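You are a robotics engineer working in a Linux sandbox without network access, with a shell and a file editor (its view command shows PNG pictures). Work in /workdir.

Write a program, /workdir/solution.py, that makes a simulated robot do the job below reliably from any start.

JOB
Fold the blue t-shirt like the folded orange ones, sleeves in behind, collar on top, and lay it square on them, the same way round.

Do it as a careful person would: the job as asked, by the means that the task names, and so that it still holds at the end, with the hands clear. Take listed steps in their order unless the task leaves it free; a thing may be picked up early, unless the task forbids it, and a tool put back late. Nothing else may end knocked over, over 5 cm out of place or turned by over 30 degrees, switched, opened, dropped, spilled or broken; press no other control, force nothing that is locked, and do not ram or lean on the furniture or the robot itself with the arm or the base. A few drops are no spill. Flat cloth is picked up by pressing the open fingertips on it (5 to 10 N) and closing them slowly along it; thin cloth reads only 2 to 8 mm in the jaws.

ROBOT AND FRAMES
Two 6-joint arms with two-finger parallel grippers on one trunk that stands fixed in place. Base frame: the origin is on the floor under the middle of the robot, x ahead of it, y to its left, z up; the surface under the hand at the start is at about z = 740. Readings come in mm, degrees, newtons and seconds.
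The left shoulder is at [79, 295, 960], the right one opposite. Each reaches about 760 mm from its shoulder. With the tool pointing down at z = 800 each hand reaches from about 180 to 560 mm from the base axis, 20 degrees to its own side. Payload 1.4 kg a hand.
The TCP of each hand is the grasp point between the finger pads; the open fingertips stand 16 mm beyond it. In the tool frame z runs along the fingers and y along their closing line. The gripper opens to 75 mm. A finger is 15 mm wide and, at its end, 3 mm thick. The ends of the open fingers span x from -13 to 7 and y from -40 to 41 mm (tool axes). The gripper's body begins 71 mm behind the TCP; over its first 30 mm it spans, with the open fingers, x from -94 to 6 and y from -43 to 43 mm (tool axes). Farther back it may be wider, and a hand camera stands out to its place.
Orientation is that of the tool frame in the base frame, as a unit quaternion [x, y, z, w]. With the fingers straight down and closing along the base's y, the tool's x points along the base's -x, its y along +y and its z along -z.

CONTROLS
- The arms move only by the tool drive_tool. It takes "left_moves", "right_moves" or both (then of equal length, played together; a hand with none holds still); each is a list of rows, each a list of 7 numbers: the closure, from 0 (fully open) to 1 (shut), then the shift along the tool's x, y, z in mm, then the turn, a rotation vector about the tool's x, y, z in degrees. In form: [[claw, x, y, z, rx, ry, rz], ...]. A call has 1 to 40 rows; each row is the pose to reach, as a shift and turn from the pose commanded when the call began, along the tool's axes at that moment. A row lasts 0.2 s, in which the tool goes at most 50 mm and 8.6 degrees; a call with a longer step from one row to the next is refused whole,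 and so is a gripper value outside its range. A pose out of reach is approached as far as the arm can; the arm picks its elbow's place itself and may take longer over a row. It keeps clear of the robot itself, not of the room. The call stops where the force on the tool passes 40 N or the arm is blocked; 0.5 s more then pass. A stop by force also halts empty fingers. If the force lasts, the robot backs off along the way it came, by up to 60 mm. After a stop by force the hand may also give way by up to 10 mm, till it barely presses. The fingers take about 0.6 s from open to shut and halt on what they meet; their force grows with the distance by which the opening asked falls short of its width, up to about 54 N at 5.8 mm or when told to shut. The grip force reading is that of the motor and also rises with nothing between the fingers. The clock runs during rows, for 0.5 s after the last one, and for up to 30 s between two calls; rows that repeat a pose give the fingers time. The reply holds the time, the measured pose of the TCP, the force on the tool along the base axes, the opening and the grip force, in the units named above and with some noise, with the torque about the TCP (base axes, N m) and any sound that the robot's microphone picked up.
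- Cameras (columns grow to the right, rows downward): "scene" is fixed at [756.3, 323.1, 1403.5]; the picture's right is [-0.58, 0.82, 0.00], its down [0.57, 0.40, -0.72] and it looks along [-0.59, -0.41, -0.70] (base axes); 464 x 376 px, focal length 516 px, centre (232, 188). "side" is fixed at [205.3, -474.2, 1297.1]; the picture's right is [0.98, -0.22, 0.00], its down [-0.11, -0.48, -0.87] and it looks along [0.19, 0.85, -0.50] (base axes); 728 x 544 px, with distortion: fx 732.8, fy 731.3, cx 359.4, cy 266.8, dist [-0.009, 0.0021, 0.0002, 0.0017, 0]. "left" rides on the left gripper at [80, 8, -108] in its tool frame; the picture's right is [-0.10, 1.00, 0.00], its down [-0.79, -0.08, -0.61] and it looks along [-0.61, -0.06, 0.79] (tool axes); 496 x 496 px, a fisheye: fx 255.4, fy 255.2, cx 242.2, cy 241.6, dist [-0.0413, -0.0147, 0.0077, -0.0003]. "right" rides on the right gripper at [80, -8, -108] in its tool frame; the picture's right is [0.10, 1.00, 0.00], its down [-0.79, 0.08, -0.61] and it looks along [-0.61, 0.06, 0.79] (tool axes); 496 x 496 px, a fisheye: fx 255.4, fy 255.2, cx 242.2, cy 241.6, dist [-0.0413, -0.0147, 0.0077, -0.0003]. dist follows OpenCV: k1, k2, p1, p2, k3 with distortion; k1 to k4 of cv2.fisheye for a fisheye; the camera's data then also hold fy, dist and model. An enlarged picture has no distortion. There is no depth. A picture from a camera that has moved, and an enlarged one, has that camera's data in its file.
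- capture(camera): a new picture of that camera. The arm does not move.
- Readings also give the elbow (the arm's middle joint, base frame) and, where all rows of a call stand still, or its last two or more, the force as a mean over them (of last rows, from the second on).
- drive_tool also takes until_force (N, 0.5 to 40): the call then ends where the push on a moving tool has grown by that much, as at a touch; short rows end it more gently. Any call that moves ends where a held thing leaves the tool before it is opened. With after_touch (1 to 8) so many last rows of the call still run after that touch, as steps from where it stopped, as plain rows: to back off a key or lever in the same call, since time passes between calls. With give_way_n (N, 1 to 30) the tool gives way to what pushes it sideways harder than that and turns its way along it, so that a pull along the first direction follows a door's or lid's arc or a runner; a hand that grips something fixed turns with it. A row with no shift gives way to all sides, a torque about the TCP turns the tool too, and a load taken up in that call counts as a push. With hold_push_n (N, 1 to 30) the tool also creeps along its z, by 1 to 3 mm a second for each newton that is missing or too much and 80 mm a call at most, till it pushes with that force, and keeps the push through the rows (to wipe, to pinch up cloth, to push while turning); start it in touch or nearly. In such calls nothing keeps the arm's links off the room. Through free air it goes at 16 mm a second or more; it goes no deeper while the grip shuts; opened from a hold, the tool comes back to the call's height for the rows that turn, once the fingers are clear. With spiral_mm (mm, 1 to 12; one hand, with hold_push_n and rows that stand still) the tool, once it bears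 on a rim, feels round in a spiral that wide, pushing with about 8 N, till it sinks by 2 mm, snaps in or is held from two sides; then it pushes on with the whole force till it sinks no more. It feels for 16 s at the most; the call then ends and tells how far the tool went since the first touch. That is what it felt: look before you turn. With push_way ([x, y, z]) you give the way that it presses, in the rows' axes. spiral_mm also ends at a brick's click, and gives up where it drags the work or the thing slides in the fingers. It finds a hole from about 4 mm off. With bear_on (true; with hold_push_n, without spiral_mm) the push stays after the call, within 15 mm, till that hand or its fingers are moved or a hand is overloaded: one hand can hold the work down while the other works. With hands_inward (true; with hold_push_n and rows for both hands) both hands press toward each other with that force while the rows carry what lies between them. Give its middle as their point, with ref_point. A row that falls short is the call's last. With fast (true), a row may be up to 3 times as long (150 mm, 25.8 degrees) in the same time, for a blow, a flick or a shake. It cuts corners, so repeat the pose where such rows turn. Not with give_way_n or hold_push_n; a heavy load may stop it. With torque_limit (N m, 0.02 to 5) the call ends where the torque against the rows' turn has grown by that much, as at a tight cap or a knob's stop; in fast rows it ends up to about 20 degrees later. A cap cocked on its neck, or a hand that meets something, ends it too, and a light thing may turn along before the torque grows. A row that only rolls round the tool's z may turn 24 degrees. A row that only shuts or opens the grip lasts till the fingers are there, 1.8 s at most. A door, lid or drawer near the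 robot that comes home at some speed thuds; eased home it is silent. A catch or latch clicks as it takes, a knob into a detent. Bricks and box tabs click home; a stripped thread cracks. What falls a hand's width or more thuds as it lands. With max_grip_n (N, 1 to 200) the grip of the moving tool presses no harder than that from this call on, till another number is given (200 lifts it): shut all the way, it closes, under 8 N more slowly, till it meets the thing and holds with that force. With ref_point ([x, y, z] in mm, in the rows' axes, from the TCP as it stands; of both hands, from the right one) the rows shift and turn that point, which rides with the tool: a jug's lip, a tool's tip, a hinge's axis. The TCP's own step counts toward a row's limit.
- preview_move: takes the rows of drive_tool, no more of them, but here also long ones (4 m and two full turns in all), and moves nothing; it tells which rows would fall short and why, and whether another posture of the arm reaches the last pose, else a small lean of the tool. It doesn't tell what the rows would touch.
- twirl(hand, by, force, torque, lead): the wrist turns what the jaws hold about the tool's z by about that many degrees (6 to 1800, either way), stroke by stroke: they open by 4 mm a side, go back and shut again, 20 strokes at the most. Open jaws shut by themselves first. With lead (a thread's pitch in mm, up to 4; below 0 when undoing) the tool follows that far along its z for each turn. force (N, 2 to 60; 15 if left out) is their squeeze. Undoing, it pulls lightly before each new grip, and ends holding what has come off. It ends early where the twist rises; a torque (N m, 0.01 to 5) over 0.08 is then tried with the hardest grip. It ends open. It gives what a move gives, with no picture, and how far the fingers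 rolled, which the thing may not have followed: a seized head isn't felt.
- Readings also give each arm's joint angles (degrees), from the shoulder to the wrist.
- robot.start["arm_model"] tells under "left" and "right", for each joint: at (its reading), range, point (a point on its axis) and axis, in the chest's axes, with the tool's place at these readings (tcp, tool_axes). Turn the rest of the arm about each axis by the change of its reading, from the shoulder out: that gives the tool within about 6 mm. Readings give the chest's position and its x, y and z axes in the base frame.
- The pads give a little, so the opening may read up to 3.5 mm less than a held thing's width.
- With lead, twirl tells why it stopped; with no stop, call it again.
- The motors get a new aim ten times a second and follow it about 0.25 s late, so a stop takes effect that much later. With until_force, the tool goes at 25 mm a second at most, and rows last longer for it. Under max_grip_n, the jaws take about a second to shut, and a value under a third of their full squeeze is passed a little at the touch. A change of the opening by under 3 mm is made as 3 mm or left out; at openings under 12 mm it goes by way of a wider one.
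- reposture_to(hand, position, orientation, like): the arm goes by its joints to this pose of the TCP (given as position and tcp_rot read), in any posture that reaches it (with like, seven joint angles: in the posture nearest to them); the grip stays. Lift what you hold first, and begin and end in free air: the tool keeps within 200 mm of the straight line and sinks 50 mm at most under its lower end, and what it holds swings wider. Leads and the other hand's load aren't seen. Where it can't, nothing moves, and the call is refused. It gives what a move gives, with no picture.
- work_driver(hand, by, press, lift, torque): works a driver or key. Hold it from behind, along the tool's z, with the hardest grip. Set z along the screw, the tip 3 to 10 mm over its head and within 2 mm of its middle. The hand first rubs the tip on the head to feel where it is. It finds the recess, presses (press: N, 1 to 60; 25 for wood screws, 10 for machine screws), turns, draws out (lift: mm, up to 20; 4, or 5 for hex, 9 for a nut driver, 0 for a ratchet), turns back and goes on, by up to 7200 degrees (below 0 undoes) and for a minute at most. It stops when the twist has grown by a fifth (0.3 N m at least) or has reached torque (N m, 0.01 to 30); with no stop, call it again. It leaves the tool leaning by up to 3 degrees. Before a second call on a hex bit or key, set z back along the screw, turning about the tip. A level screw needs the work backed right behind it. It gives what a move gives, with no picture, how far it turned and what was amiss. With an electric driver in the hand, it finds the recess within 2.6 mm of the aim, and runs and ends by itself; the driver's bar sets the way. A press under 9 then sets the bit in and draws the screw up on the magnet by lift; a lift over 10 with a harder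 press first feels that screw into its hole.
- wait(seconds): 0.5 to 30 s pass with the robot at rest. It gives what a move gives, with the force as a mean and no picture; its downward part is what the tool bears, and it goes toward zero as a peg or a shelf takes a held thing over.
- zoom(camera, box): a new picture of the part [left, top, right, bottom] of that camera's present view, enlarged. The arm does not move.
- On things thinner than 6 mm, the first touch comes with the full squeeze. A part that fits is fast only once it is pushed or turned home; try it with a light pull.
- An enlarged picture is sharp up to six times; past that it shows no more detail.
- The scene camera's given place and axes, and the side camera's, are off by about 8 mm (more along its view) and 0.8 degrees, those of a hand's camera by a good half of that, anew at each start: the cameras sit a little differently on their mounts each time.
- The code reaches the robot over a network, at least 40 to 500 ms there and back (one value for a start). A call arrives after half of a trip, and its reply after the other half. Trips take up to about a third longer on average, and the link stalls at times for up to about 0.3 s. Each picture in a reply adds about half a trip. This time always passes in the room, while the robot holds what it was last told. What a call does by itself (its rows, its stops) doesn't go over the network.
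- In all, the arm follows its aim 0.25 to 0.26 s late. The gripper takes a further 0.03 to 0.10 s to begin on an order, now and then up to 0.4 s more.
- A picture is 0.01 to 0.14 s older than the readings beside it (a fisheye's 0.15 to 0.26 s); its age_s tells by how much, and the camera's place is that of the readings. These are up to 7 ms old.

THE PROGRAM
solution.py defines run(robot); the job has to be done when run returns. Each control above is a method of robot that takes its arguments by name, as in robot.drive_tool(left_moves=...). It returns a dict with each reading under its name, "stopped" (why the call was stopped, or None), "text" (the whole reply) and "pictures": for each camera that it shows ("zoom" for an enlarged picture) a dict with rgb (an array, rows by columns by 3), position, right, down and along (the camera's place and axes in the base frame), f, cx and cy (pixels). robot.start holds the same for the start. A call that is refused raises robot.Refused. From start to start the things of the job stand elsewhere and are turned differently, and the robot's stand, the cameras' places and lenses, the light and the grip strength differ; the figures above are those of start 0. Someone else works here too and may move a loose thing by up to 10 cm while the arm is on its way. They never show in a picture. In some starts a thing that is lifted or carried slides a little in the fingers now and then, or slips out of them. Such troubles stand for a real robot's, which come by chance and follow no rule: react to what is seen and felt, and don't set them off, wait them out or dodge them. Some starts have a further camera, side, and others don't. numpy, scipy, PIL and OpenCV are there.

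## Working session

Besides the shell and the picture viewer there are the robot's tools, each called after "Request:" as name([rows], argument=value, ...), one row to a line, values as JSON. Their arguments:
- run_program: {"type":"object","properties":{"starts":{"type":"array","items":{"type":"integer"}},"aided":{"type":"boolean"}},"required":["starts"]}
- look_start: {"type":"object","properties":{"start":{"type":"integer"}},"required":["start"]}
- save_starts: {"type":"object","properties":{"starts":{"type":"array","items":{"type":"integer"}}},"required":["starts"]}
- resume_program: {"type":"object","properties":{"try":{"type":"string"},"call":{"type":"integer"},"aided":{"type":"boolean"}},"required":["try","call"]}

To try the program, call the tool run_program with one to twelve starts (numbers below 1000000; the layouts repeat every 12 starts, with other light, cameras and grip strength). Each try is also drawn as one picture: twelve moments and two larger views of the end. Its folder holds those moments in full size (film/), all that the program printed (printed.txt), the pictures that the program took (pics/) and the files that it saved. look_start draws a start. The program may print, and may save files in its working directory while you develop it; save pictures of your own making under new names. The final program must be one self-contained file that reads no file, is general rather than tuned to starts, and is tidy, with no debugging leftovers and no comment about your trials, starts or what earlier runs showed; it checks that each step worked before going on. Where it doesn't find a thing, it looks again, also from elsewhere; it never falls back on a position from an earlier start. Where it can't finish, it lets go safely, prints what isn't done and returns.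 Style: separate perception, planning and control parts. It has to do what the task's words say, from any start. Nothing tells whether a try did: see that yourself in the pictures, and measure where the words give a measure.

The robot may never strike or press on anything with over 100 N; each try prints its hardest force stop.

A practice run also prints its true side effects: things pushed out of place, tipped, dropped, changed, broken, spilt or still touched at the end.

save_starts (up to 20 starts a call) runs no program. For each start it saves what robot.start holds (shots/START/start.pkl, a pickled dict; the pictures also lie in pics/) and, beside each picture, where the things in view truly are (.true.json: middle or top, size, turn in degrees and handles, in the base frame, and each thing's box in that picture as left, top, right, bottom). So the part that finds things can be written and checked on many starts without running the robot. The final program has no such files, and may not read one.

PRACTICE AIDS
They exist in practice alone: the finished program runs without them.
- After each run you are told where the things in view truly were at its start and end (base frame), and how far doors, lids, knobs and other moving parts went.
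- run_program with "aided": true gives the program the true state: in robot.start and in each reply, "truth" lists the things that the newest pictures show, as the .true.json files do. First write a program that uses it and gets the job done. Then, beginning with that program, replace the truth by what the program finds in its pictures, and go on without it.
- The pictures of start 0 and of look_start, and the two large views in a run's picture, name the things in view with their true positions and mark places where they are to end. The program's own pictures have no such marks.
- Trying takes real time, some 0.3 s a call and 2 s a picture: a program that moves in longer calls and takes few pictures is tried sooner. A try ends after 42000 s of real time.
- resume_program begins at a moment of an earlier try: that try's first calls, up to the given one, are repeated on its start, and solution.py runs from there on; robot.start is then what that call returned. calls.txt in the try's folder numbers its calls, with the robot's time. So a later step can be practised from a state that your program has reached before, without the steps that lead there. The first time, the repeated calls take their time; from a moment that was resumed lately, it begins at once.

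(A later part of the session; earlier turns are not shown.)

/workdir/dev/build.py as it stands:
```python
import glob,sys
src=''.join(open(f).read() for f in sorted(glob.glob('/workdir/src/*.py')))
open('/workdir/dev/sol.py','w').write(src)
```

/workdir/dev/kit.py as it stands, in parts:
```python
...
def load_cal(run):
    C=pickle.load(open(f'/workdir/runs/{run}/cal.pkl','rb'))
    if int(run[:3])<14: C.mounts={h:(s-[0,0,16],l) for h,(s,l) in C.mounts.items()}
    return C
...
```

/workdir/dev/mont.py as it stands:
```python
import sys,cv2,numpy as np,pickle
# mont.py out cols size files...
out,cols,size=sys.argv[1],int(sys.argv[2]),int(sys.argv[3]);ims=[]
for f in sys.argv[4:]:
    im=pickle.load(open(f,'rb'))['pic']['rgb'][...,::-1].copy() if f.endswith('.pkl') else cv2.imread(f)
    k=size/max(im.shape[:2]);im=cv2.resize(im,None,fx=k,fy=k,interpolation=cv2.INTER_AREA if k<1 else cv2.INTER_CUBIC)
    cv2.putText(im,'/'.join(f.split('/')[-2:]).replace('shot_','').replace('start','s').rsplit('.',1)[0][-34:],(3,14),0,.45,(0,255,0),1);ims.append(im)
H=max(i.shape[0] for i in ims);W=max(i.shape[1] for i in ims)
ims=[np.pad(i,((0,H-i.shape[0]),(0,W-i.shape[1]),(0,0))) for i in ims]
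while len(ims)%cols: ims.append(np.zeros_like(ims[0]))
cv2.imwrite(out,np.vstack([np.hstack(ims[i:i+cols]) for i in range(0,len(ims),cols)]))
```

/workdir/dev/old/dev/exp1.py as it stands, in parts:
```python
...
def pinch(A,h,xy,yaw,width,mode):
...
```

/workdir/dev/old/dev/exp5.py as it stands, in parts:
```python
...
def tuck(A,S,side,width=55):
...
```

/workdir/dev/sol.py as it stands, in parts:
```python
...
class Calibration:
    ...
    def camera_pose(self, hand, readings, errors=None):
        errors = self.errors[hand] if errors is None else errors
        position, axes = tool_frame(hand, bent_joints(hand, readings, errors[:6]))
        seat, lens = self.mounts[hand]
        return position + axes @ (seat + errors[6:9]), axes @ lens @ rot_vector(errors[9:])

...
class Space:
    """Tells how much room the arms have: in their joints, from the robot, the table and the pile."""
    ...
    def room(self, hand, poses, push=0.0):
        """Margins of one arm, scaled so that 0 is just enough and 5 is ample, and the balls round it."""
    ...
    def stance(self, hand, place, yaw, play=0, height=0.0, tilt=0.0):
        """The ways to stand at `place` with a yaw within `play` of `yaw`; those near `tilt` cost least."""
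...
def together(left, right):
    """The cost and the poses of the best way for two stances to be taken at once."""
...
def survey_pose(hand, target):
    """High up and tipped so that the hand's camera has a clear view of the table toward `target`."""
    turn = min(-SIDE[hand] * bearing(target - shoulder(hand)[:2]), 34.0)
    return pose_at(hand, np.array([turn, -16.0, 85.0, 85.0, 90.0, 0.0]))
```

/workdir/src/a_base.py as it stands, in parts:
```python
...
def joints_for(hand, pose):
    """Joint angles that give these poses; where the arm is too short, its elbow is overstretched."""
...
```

View /tmp/a.png

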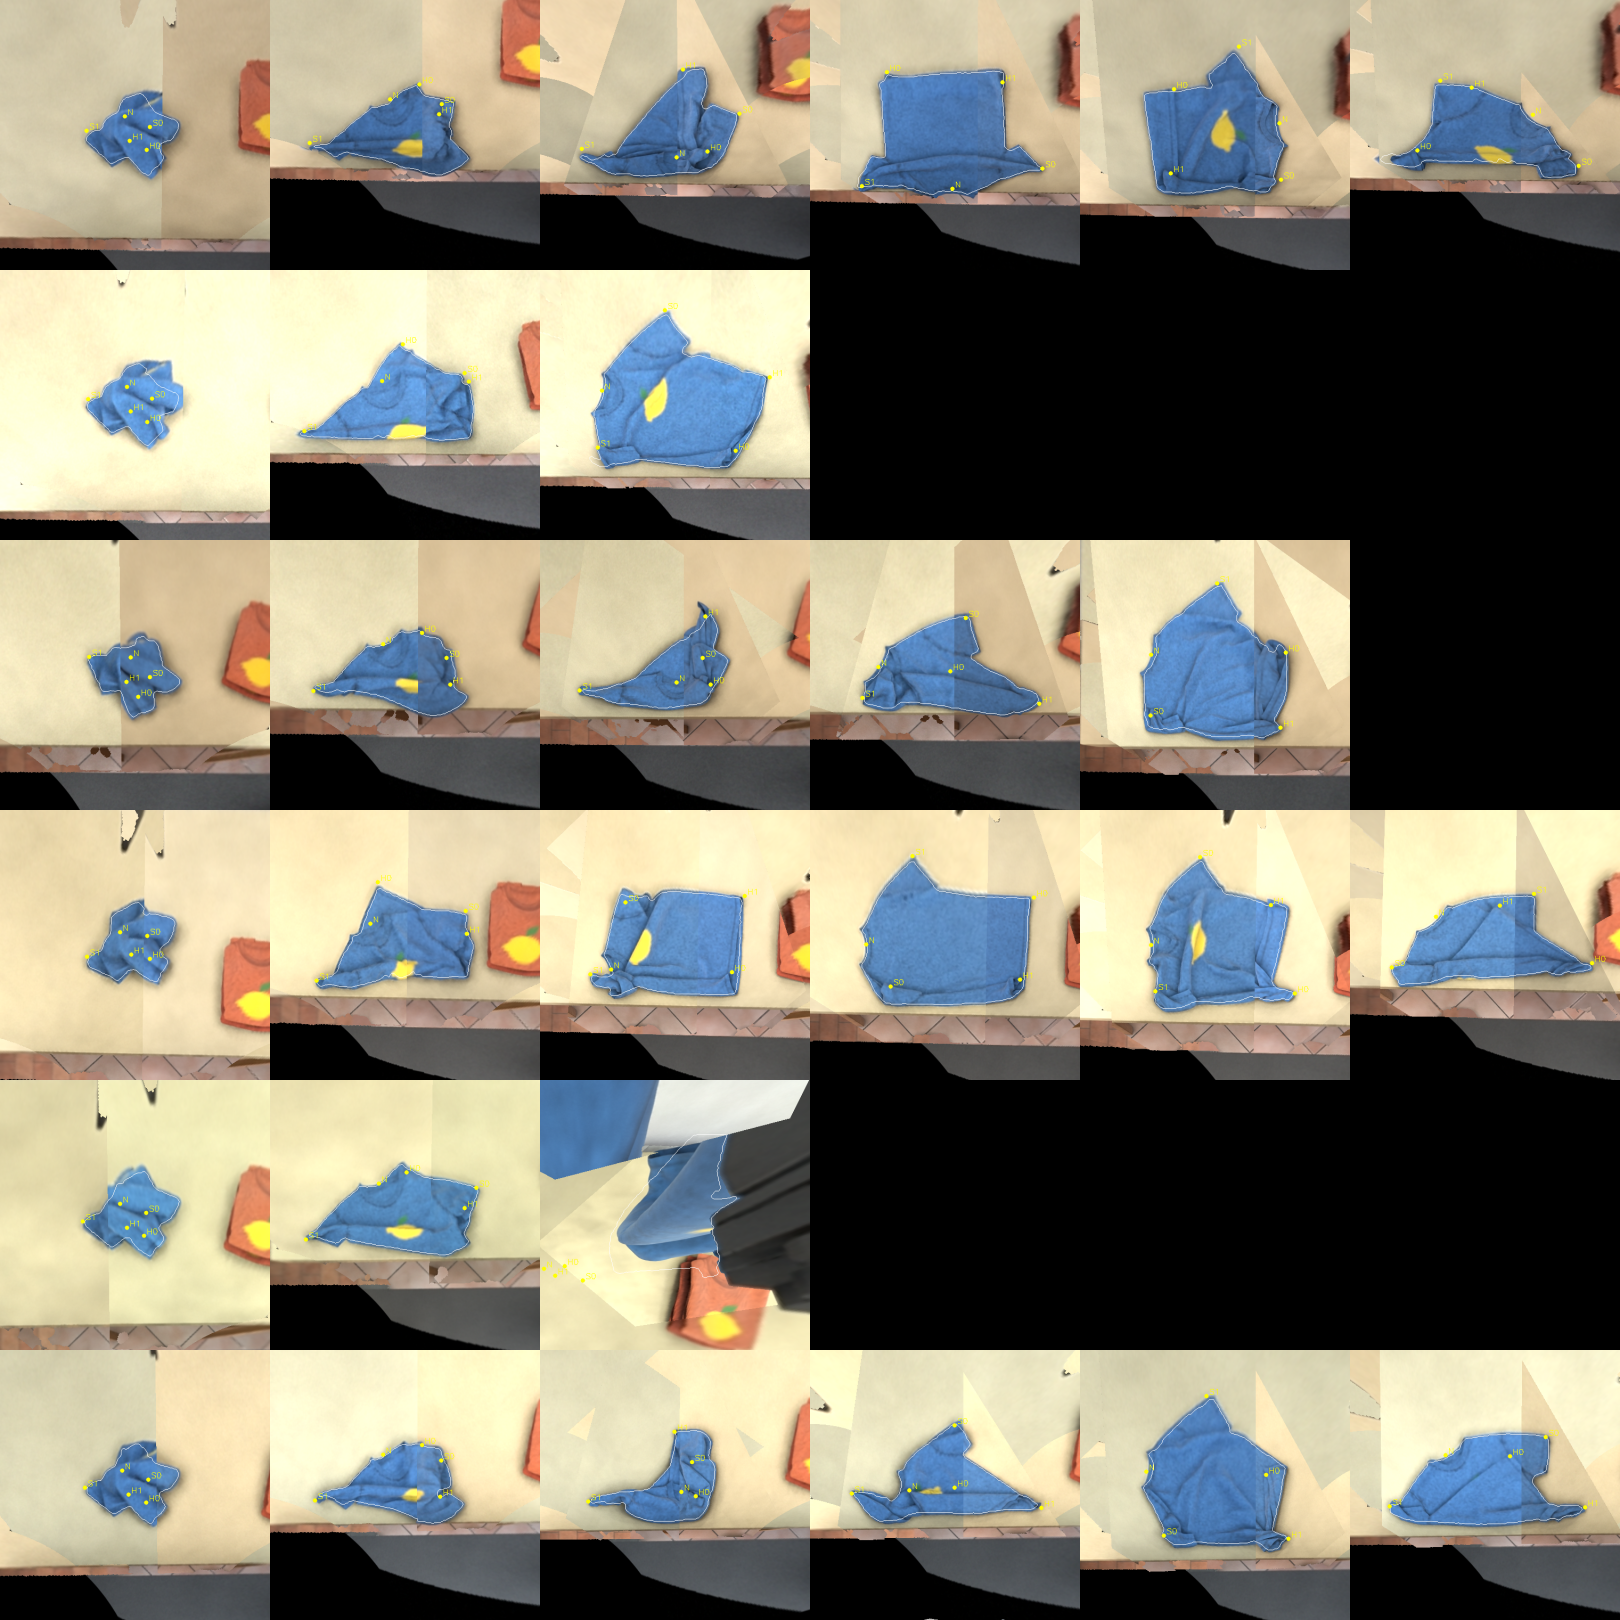

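View /tmp/b.png

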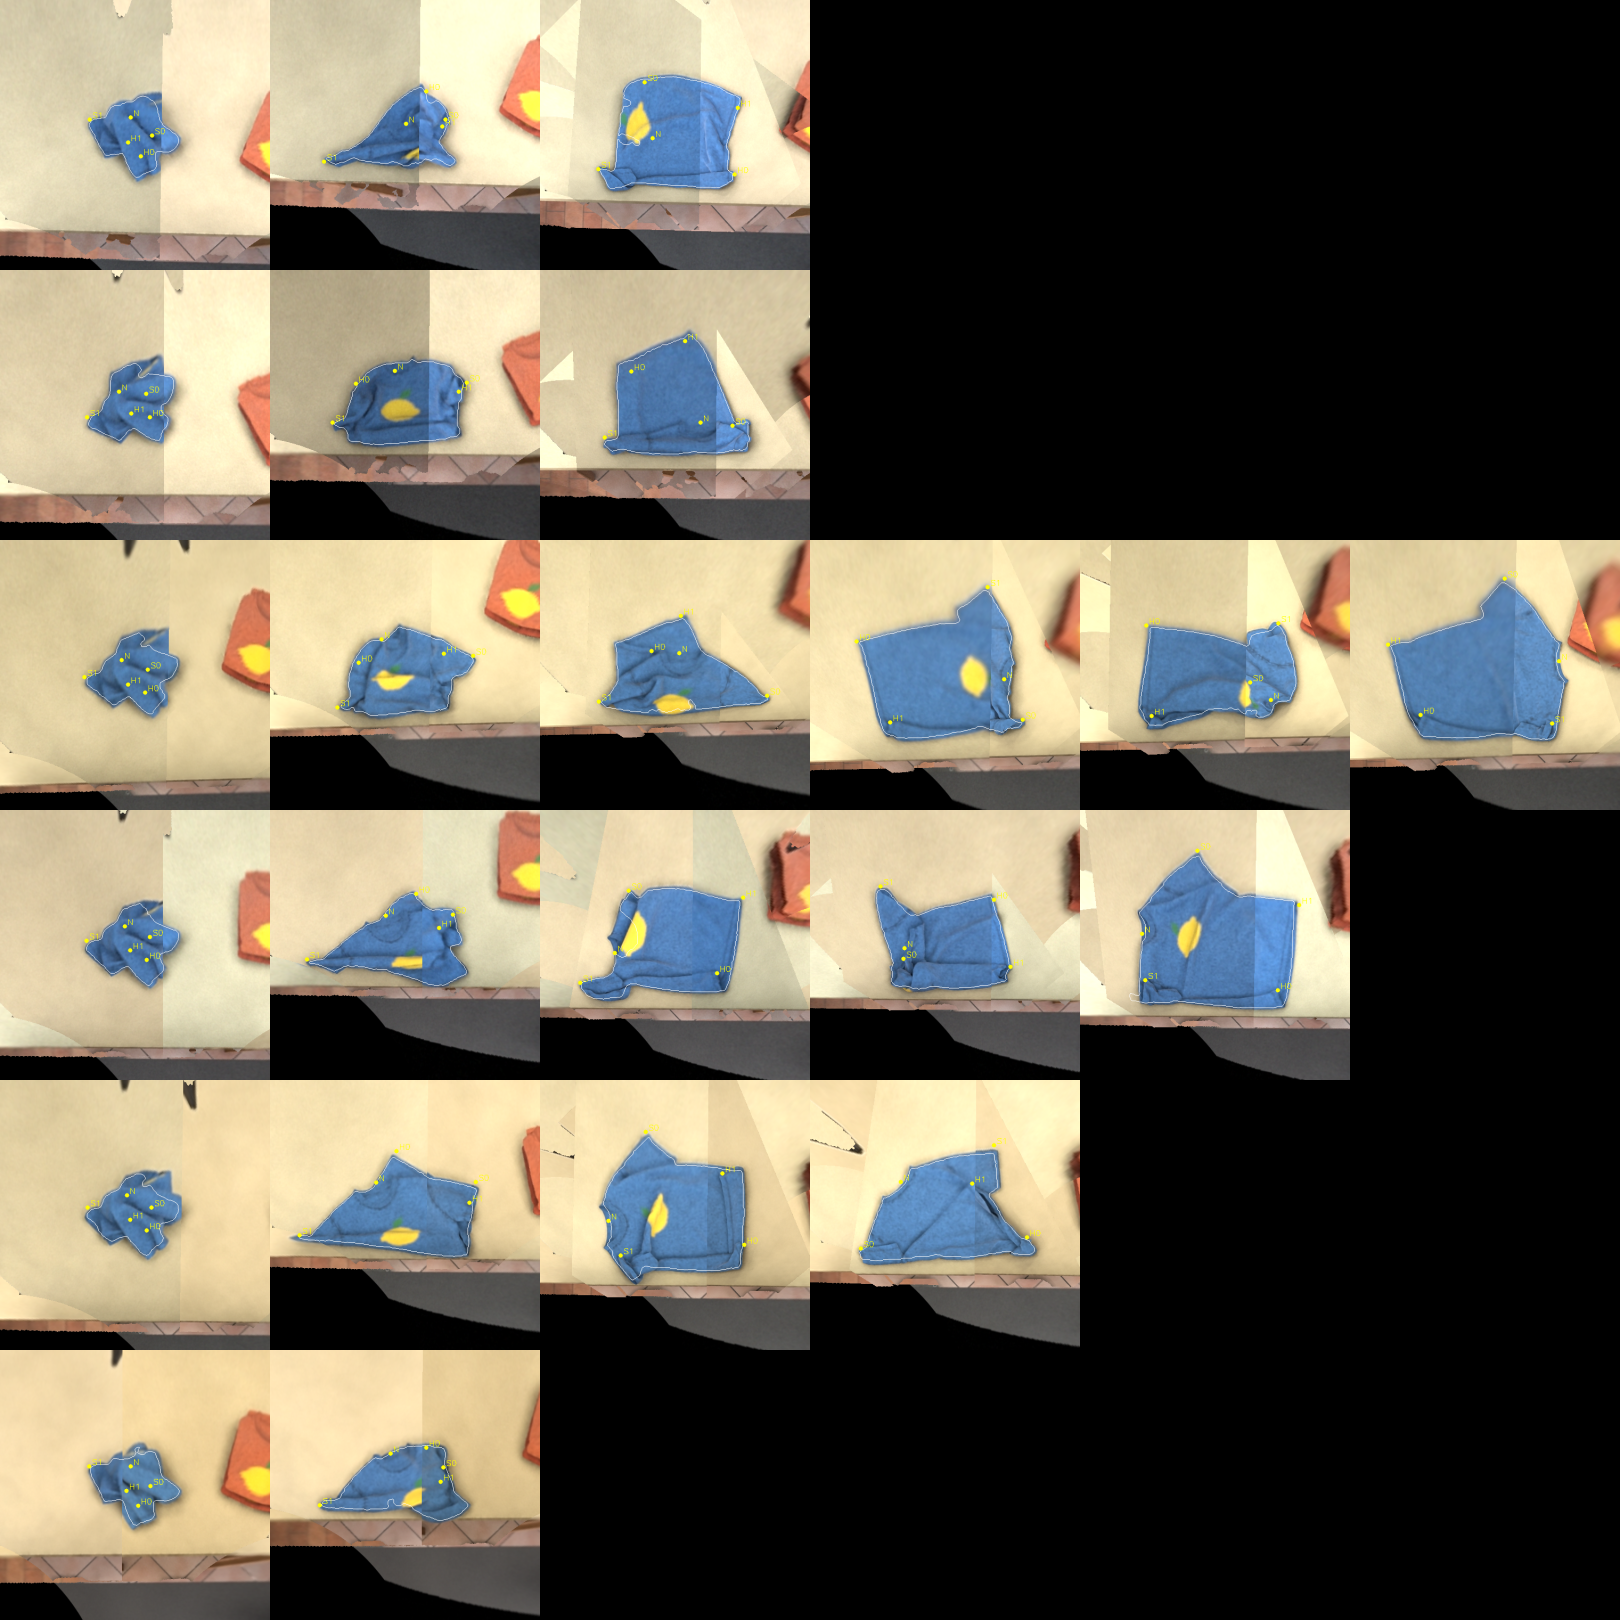

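```bash
cd /workdir
ls runs/013_start4 dev/*.pkl; sed -n 1,60p dev/old/dev/exp7.py | cut -c1-220 | head -40; python3 dev/mont.py /tmp/a.png 6 260 $(for s in 0 4 5 8; do ls runs/013_start$s/shot_*.pkl | head -6; done)
```

```text
dev/cal_0.pkl
dev/cal_1.pkl
dev/cal_2.pkl
dev/cal_3.pkl
dev/cal_4.pkl
dev/cal_5.pkl
dev/cal_6.pkl
dev/cal_7.pkl
dev/cal_edges.pkl
dev/keep.pkl
dev/keepfit.pkl
dev/states.pkl

runs/013_start4:
cal.pkl
calls.pkl
calls.txt
film
film.png
log.txt
pics
preview.pkl
printed.txt
shot_002_left.pkl
shot_003_right.pkl
shot_005_left.pkl
shot_006_right.pkl
shot_008_left.pkl
shot_009_right.pkl
shot_011_left.pkl
shot_012_right.pkl
shot_014_left.pkl
shot_015_right.pkl
shot_017_left.pkl
shot_018_right.pkl
shot_020_right.pkl
shot_021_right_z.pkl
shot_022_left.pkl
shot_023_left_z.pkl
shot_025_right.pkl
shot_026_right_z.pkl
shot_028_right.pkl
shot_029_right_z.pkl
solution.py
"""pile pictures and a map of what the robot keeps clear of"""
from prim import *
def rows_to(A,h,q0,q1,n):
    o,F=A.aim[h];out=[];Q=np.linspace(q0,q1,n+1)[1:]
    for q in Q:
        p,R=tool_pose(h,q);out.append([0.,*map(float,F.T@(p-o)),*map(float,turn_between(F,R))])
    return out,Q
def random_q(rng,h,lo,hi):
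    while True:
        p=rng.uniform(lo,hi)*[1,SIDE[h],1];yaw=bearing(p-shoulder(h))+rng.uniform(-115,115)
        q=joints_for(h,p,tool_axes(yaw,rng.uniform(0,50)))
        if joint_margin(q)>3: return q
def run(robot):
    robot=Spy(robot);st=start_no();C,A=calibrate(robot)
    o=[t for t in robot.start['truth']+robot.truth if 'orange' in t['name']];log(o)
    import exp3
    c=mine(C,exp3.PILES[st%12][0])[:2];h='right' if c[1]<0 else 'left'
    az=bearing(np.r_[c,0]-shoulder(h));r=norm(c-shoulder(h)[:2]);box=Rectangle(c,0,340,340).corners()
    for k,(back,z,tilt,da) in enumerate(((20,1100,35,0),(-80,1050,30,0),(-100,1200,55,12))):
        for extra in range(0,300,20):
            p=np.r_[shoulder(h)[:2]+max(r-back-extra,250)*heading(az+da),z];q=joints_for(h,p,tool_axes(az,tilt))
            if joint_margin(q)>4: break
        else: continue
        A.swing({h:q,OTHER[h]:np.array([20,-16,85,85,90,0.])},pace=2);A.pause(2);A.go()
        for g in (h,OTHER[h]) if k==0 else (h,):
            pic=A.picture(g);A.picture(g,box_for(pic,box))
    rng=np.random.default_rng(st);t0=time.time();out=open('preview.pkl','wb');raw=robot.r
    def go_raw(Q):
        A.swing({k:bent_joints(k,Q[k],C.errors[k][:6]) for k in HANDS},pace=2);A.pause(2);A.go()
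    for mode in('body','arms'):
        h=HANDS[st%2]
        Q={k:np.array([20.,0,85,80,90,0]) for k in HANDS}
        if mode=='body': Q[OTHER[h]][0]=-40
        go_raw(Q);Q={k:joints_for(k,*A.aim[k]) for k in HANDS};t0=time.time();n=0
        while time.time()-t0<150 and n<400:
            if mode=='body': goal={h:random_q(rng,h,[60,-250,756],[380,620,1100]) if n%3 else random_q(rng,h,[-150,350,756],[300,800,1000])}
            else:
                while True:
                    goal={k:random_q(rng,k,[300,-250,756],[650,300,1100 if n%2 else 800]) for k in HANDS}
                    if -60<arms_gap(goal)<25 and min(shelf_gap(k,goal[k]) for k in HANDS)>30: break
```

View /tmp/a.png

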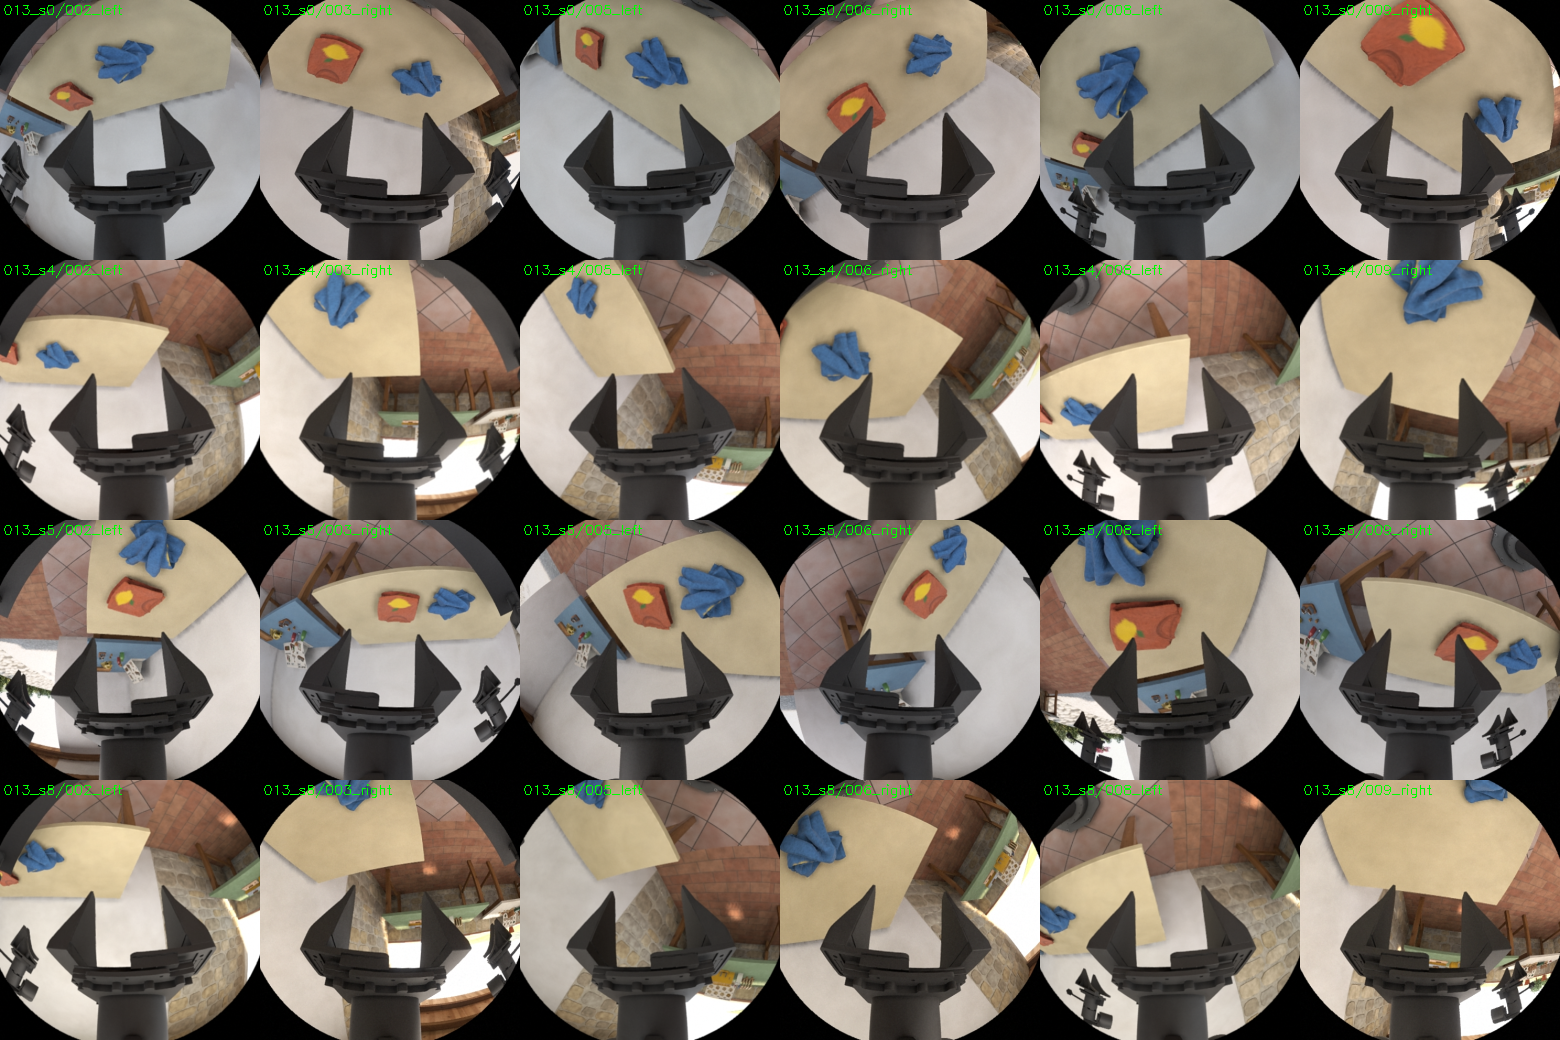

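```bash
cd /workdir; python3 dev/mont.py /tmp/a.png 6 260 $(for s in 0 1 2 3 4 5 6 7 8 9 10 11; do ls runs/013_start$s/shot_02[69]*.pkl; done)
```

```text
(no output)
```

View /tmp/a.png

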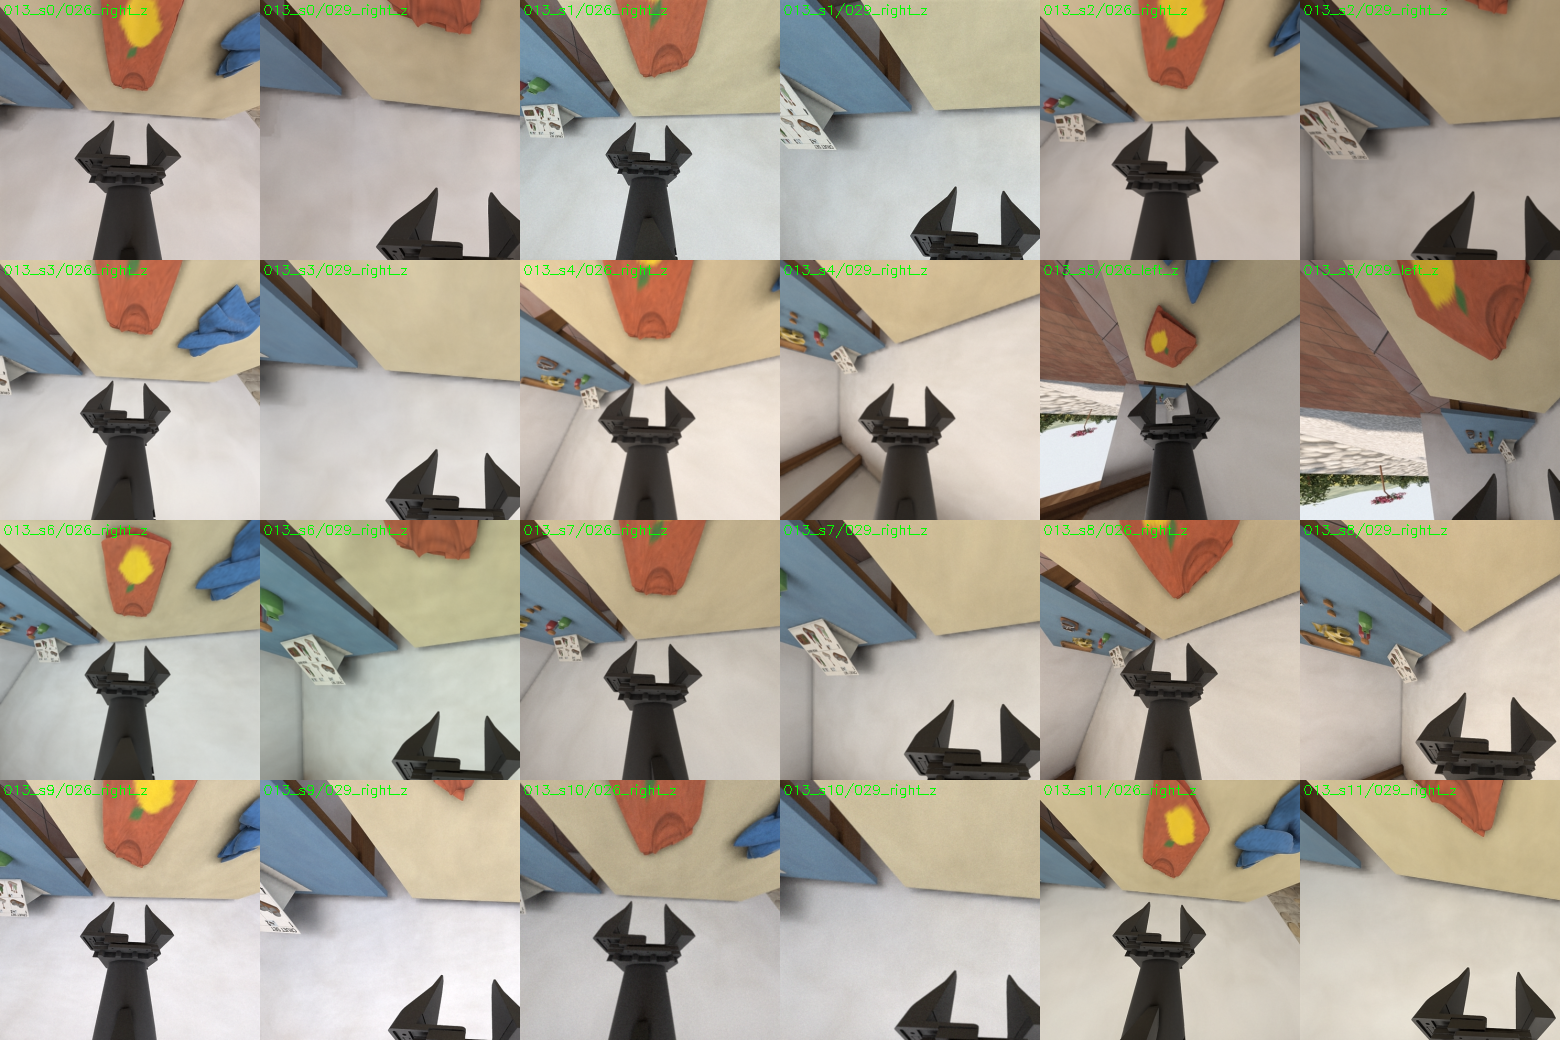

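```bash
cd /workdir; python3 dev/build.py; cat > /tmp/t.py <<'E'
import sys,time;sys.path.insert(0,'/workdir/dev')
from kit import *
C=load_cal('013_start4');Sp=Space(C)
rng=np.random.default_rng(0)
P=np.c_[rng.uniform(200,600,50000),rng.uniform(-300,600,50000),np.full(50000,740.),rng.uniform(-90,90,50000),rng.uniform(0,45,50000),np.zeros(50000)]
for push in(0,7):
    t=time.time();Sp.room('left',P,push);print((time.time()-t)/50000*1e6,'us')
t=time.time()
for i in range(20): a=Sp.stance('left',(320,60),0,20);b=Sp.stance('right',(500,60),0,20)
print('stance',(time.time()-t)/40,len(a.costs),len(b.costs));t=time.time()
for i in range(20): c=together(a,b)
print('together',(time.time()-t)/20,c)
print(survey_pose('left',np.array([450,50.])),C.camera_pose('left',joints_for('left',survey_pose('left',np.array([450,50.])))))
# radial reach by height and slope
for h in (0,50,170,260,360,460,540,620):
    out=[]
    for rel in (0,45,90):
        row=[]
        for slope in (0,20,40,60,80):
            r=np.arange(100,800,10.);P=np.zeros((len(r),6));P[:,0]=60+r;P[:,1]=300;P[:,2]=740+h;P[:,3]=-rel;P[:,4]=slope*np.cos(np.radians(rel));P[:,5]=slope*np.sin(np.radians(rel))
            ok=Sp.room('left',P)[0].min(-1)>3;row.append(f'{r[ok].min():.0f}-{r[ok].max():.0f}' if ok.any() else '   -   ')
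        out.append(' '.join(row))
    print(h,' | '.join(out))
E
python3 /tmp/t.py
```

```text
8.116888999938965 us
7.635617256164551 us
stance 0.0013437628746032714 27 25
together 0.009961199760437012 (np.float64(2.3158134450520818), {'left': array([320.,  60., 740.,  10.,  20.,   0.]), 'right': array([500.,  60., 740.,   0.,  25.,   0.])})
[ 251.3  177.4 1107.9  -32.7   26.     0. ] (array([ 141.3,  254.9, 1187.6]), array([[ 0.6,  0.3,  0.7],
       [ 0.8, -0.3, -0.5],
       [ 0. ,  0.9, -0.5]]))
0 220-470 260-560 280-650    -       -    | 190-490 230-580 270-660    -       -    | 180-520 210-610    -       -       -   
50 160-470 250-560 280-650 330-720    -    | 160-480 180-570 260-660 340-720 480-760 | 180-510 200-600 290-680 370-740    -   
170 140-420 190-520 240-620 290-710 370-760 | 110-430 150-540 200-630 240-710 360-760 | 130-460 170-570 220-660 310-730 430-770
260 180-270 100-470 160-580 240-680 290-750 | 200-280 110-490 120-590 150-680 240-740 | 220-310 130-520 140-620 170-710 340-760
360    -       -    130-500 140-620 180-710 |    -       -    150-510 150-620 180-700 |    -    300-350 170-550 180-660 190-740
460    -       -       -    140-510 180-640 |    -       -       -    160-520 180-630 |    -       -    280-430 190-580 190-680
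540    -       -       -    240-350 180-560 |    -       -       -    260-370 190-540 |    -       -       -    220-470 190-610
620    -       -       -       -    180-390 |    -       -       -       -    240-330 |    -       -       -       -    200-500
```

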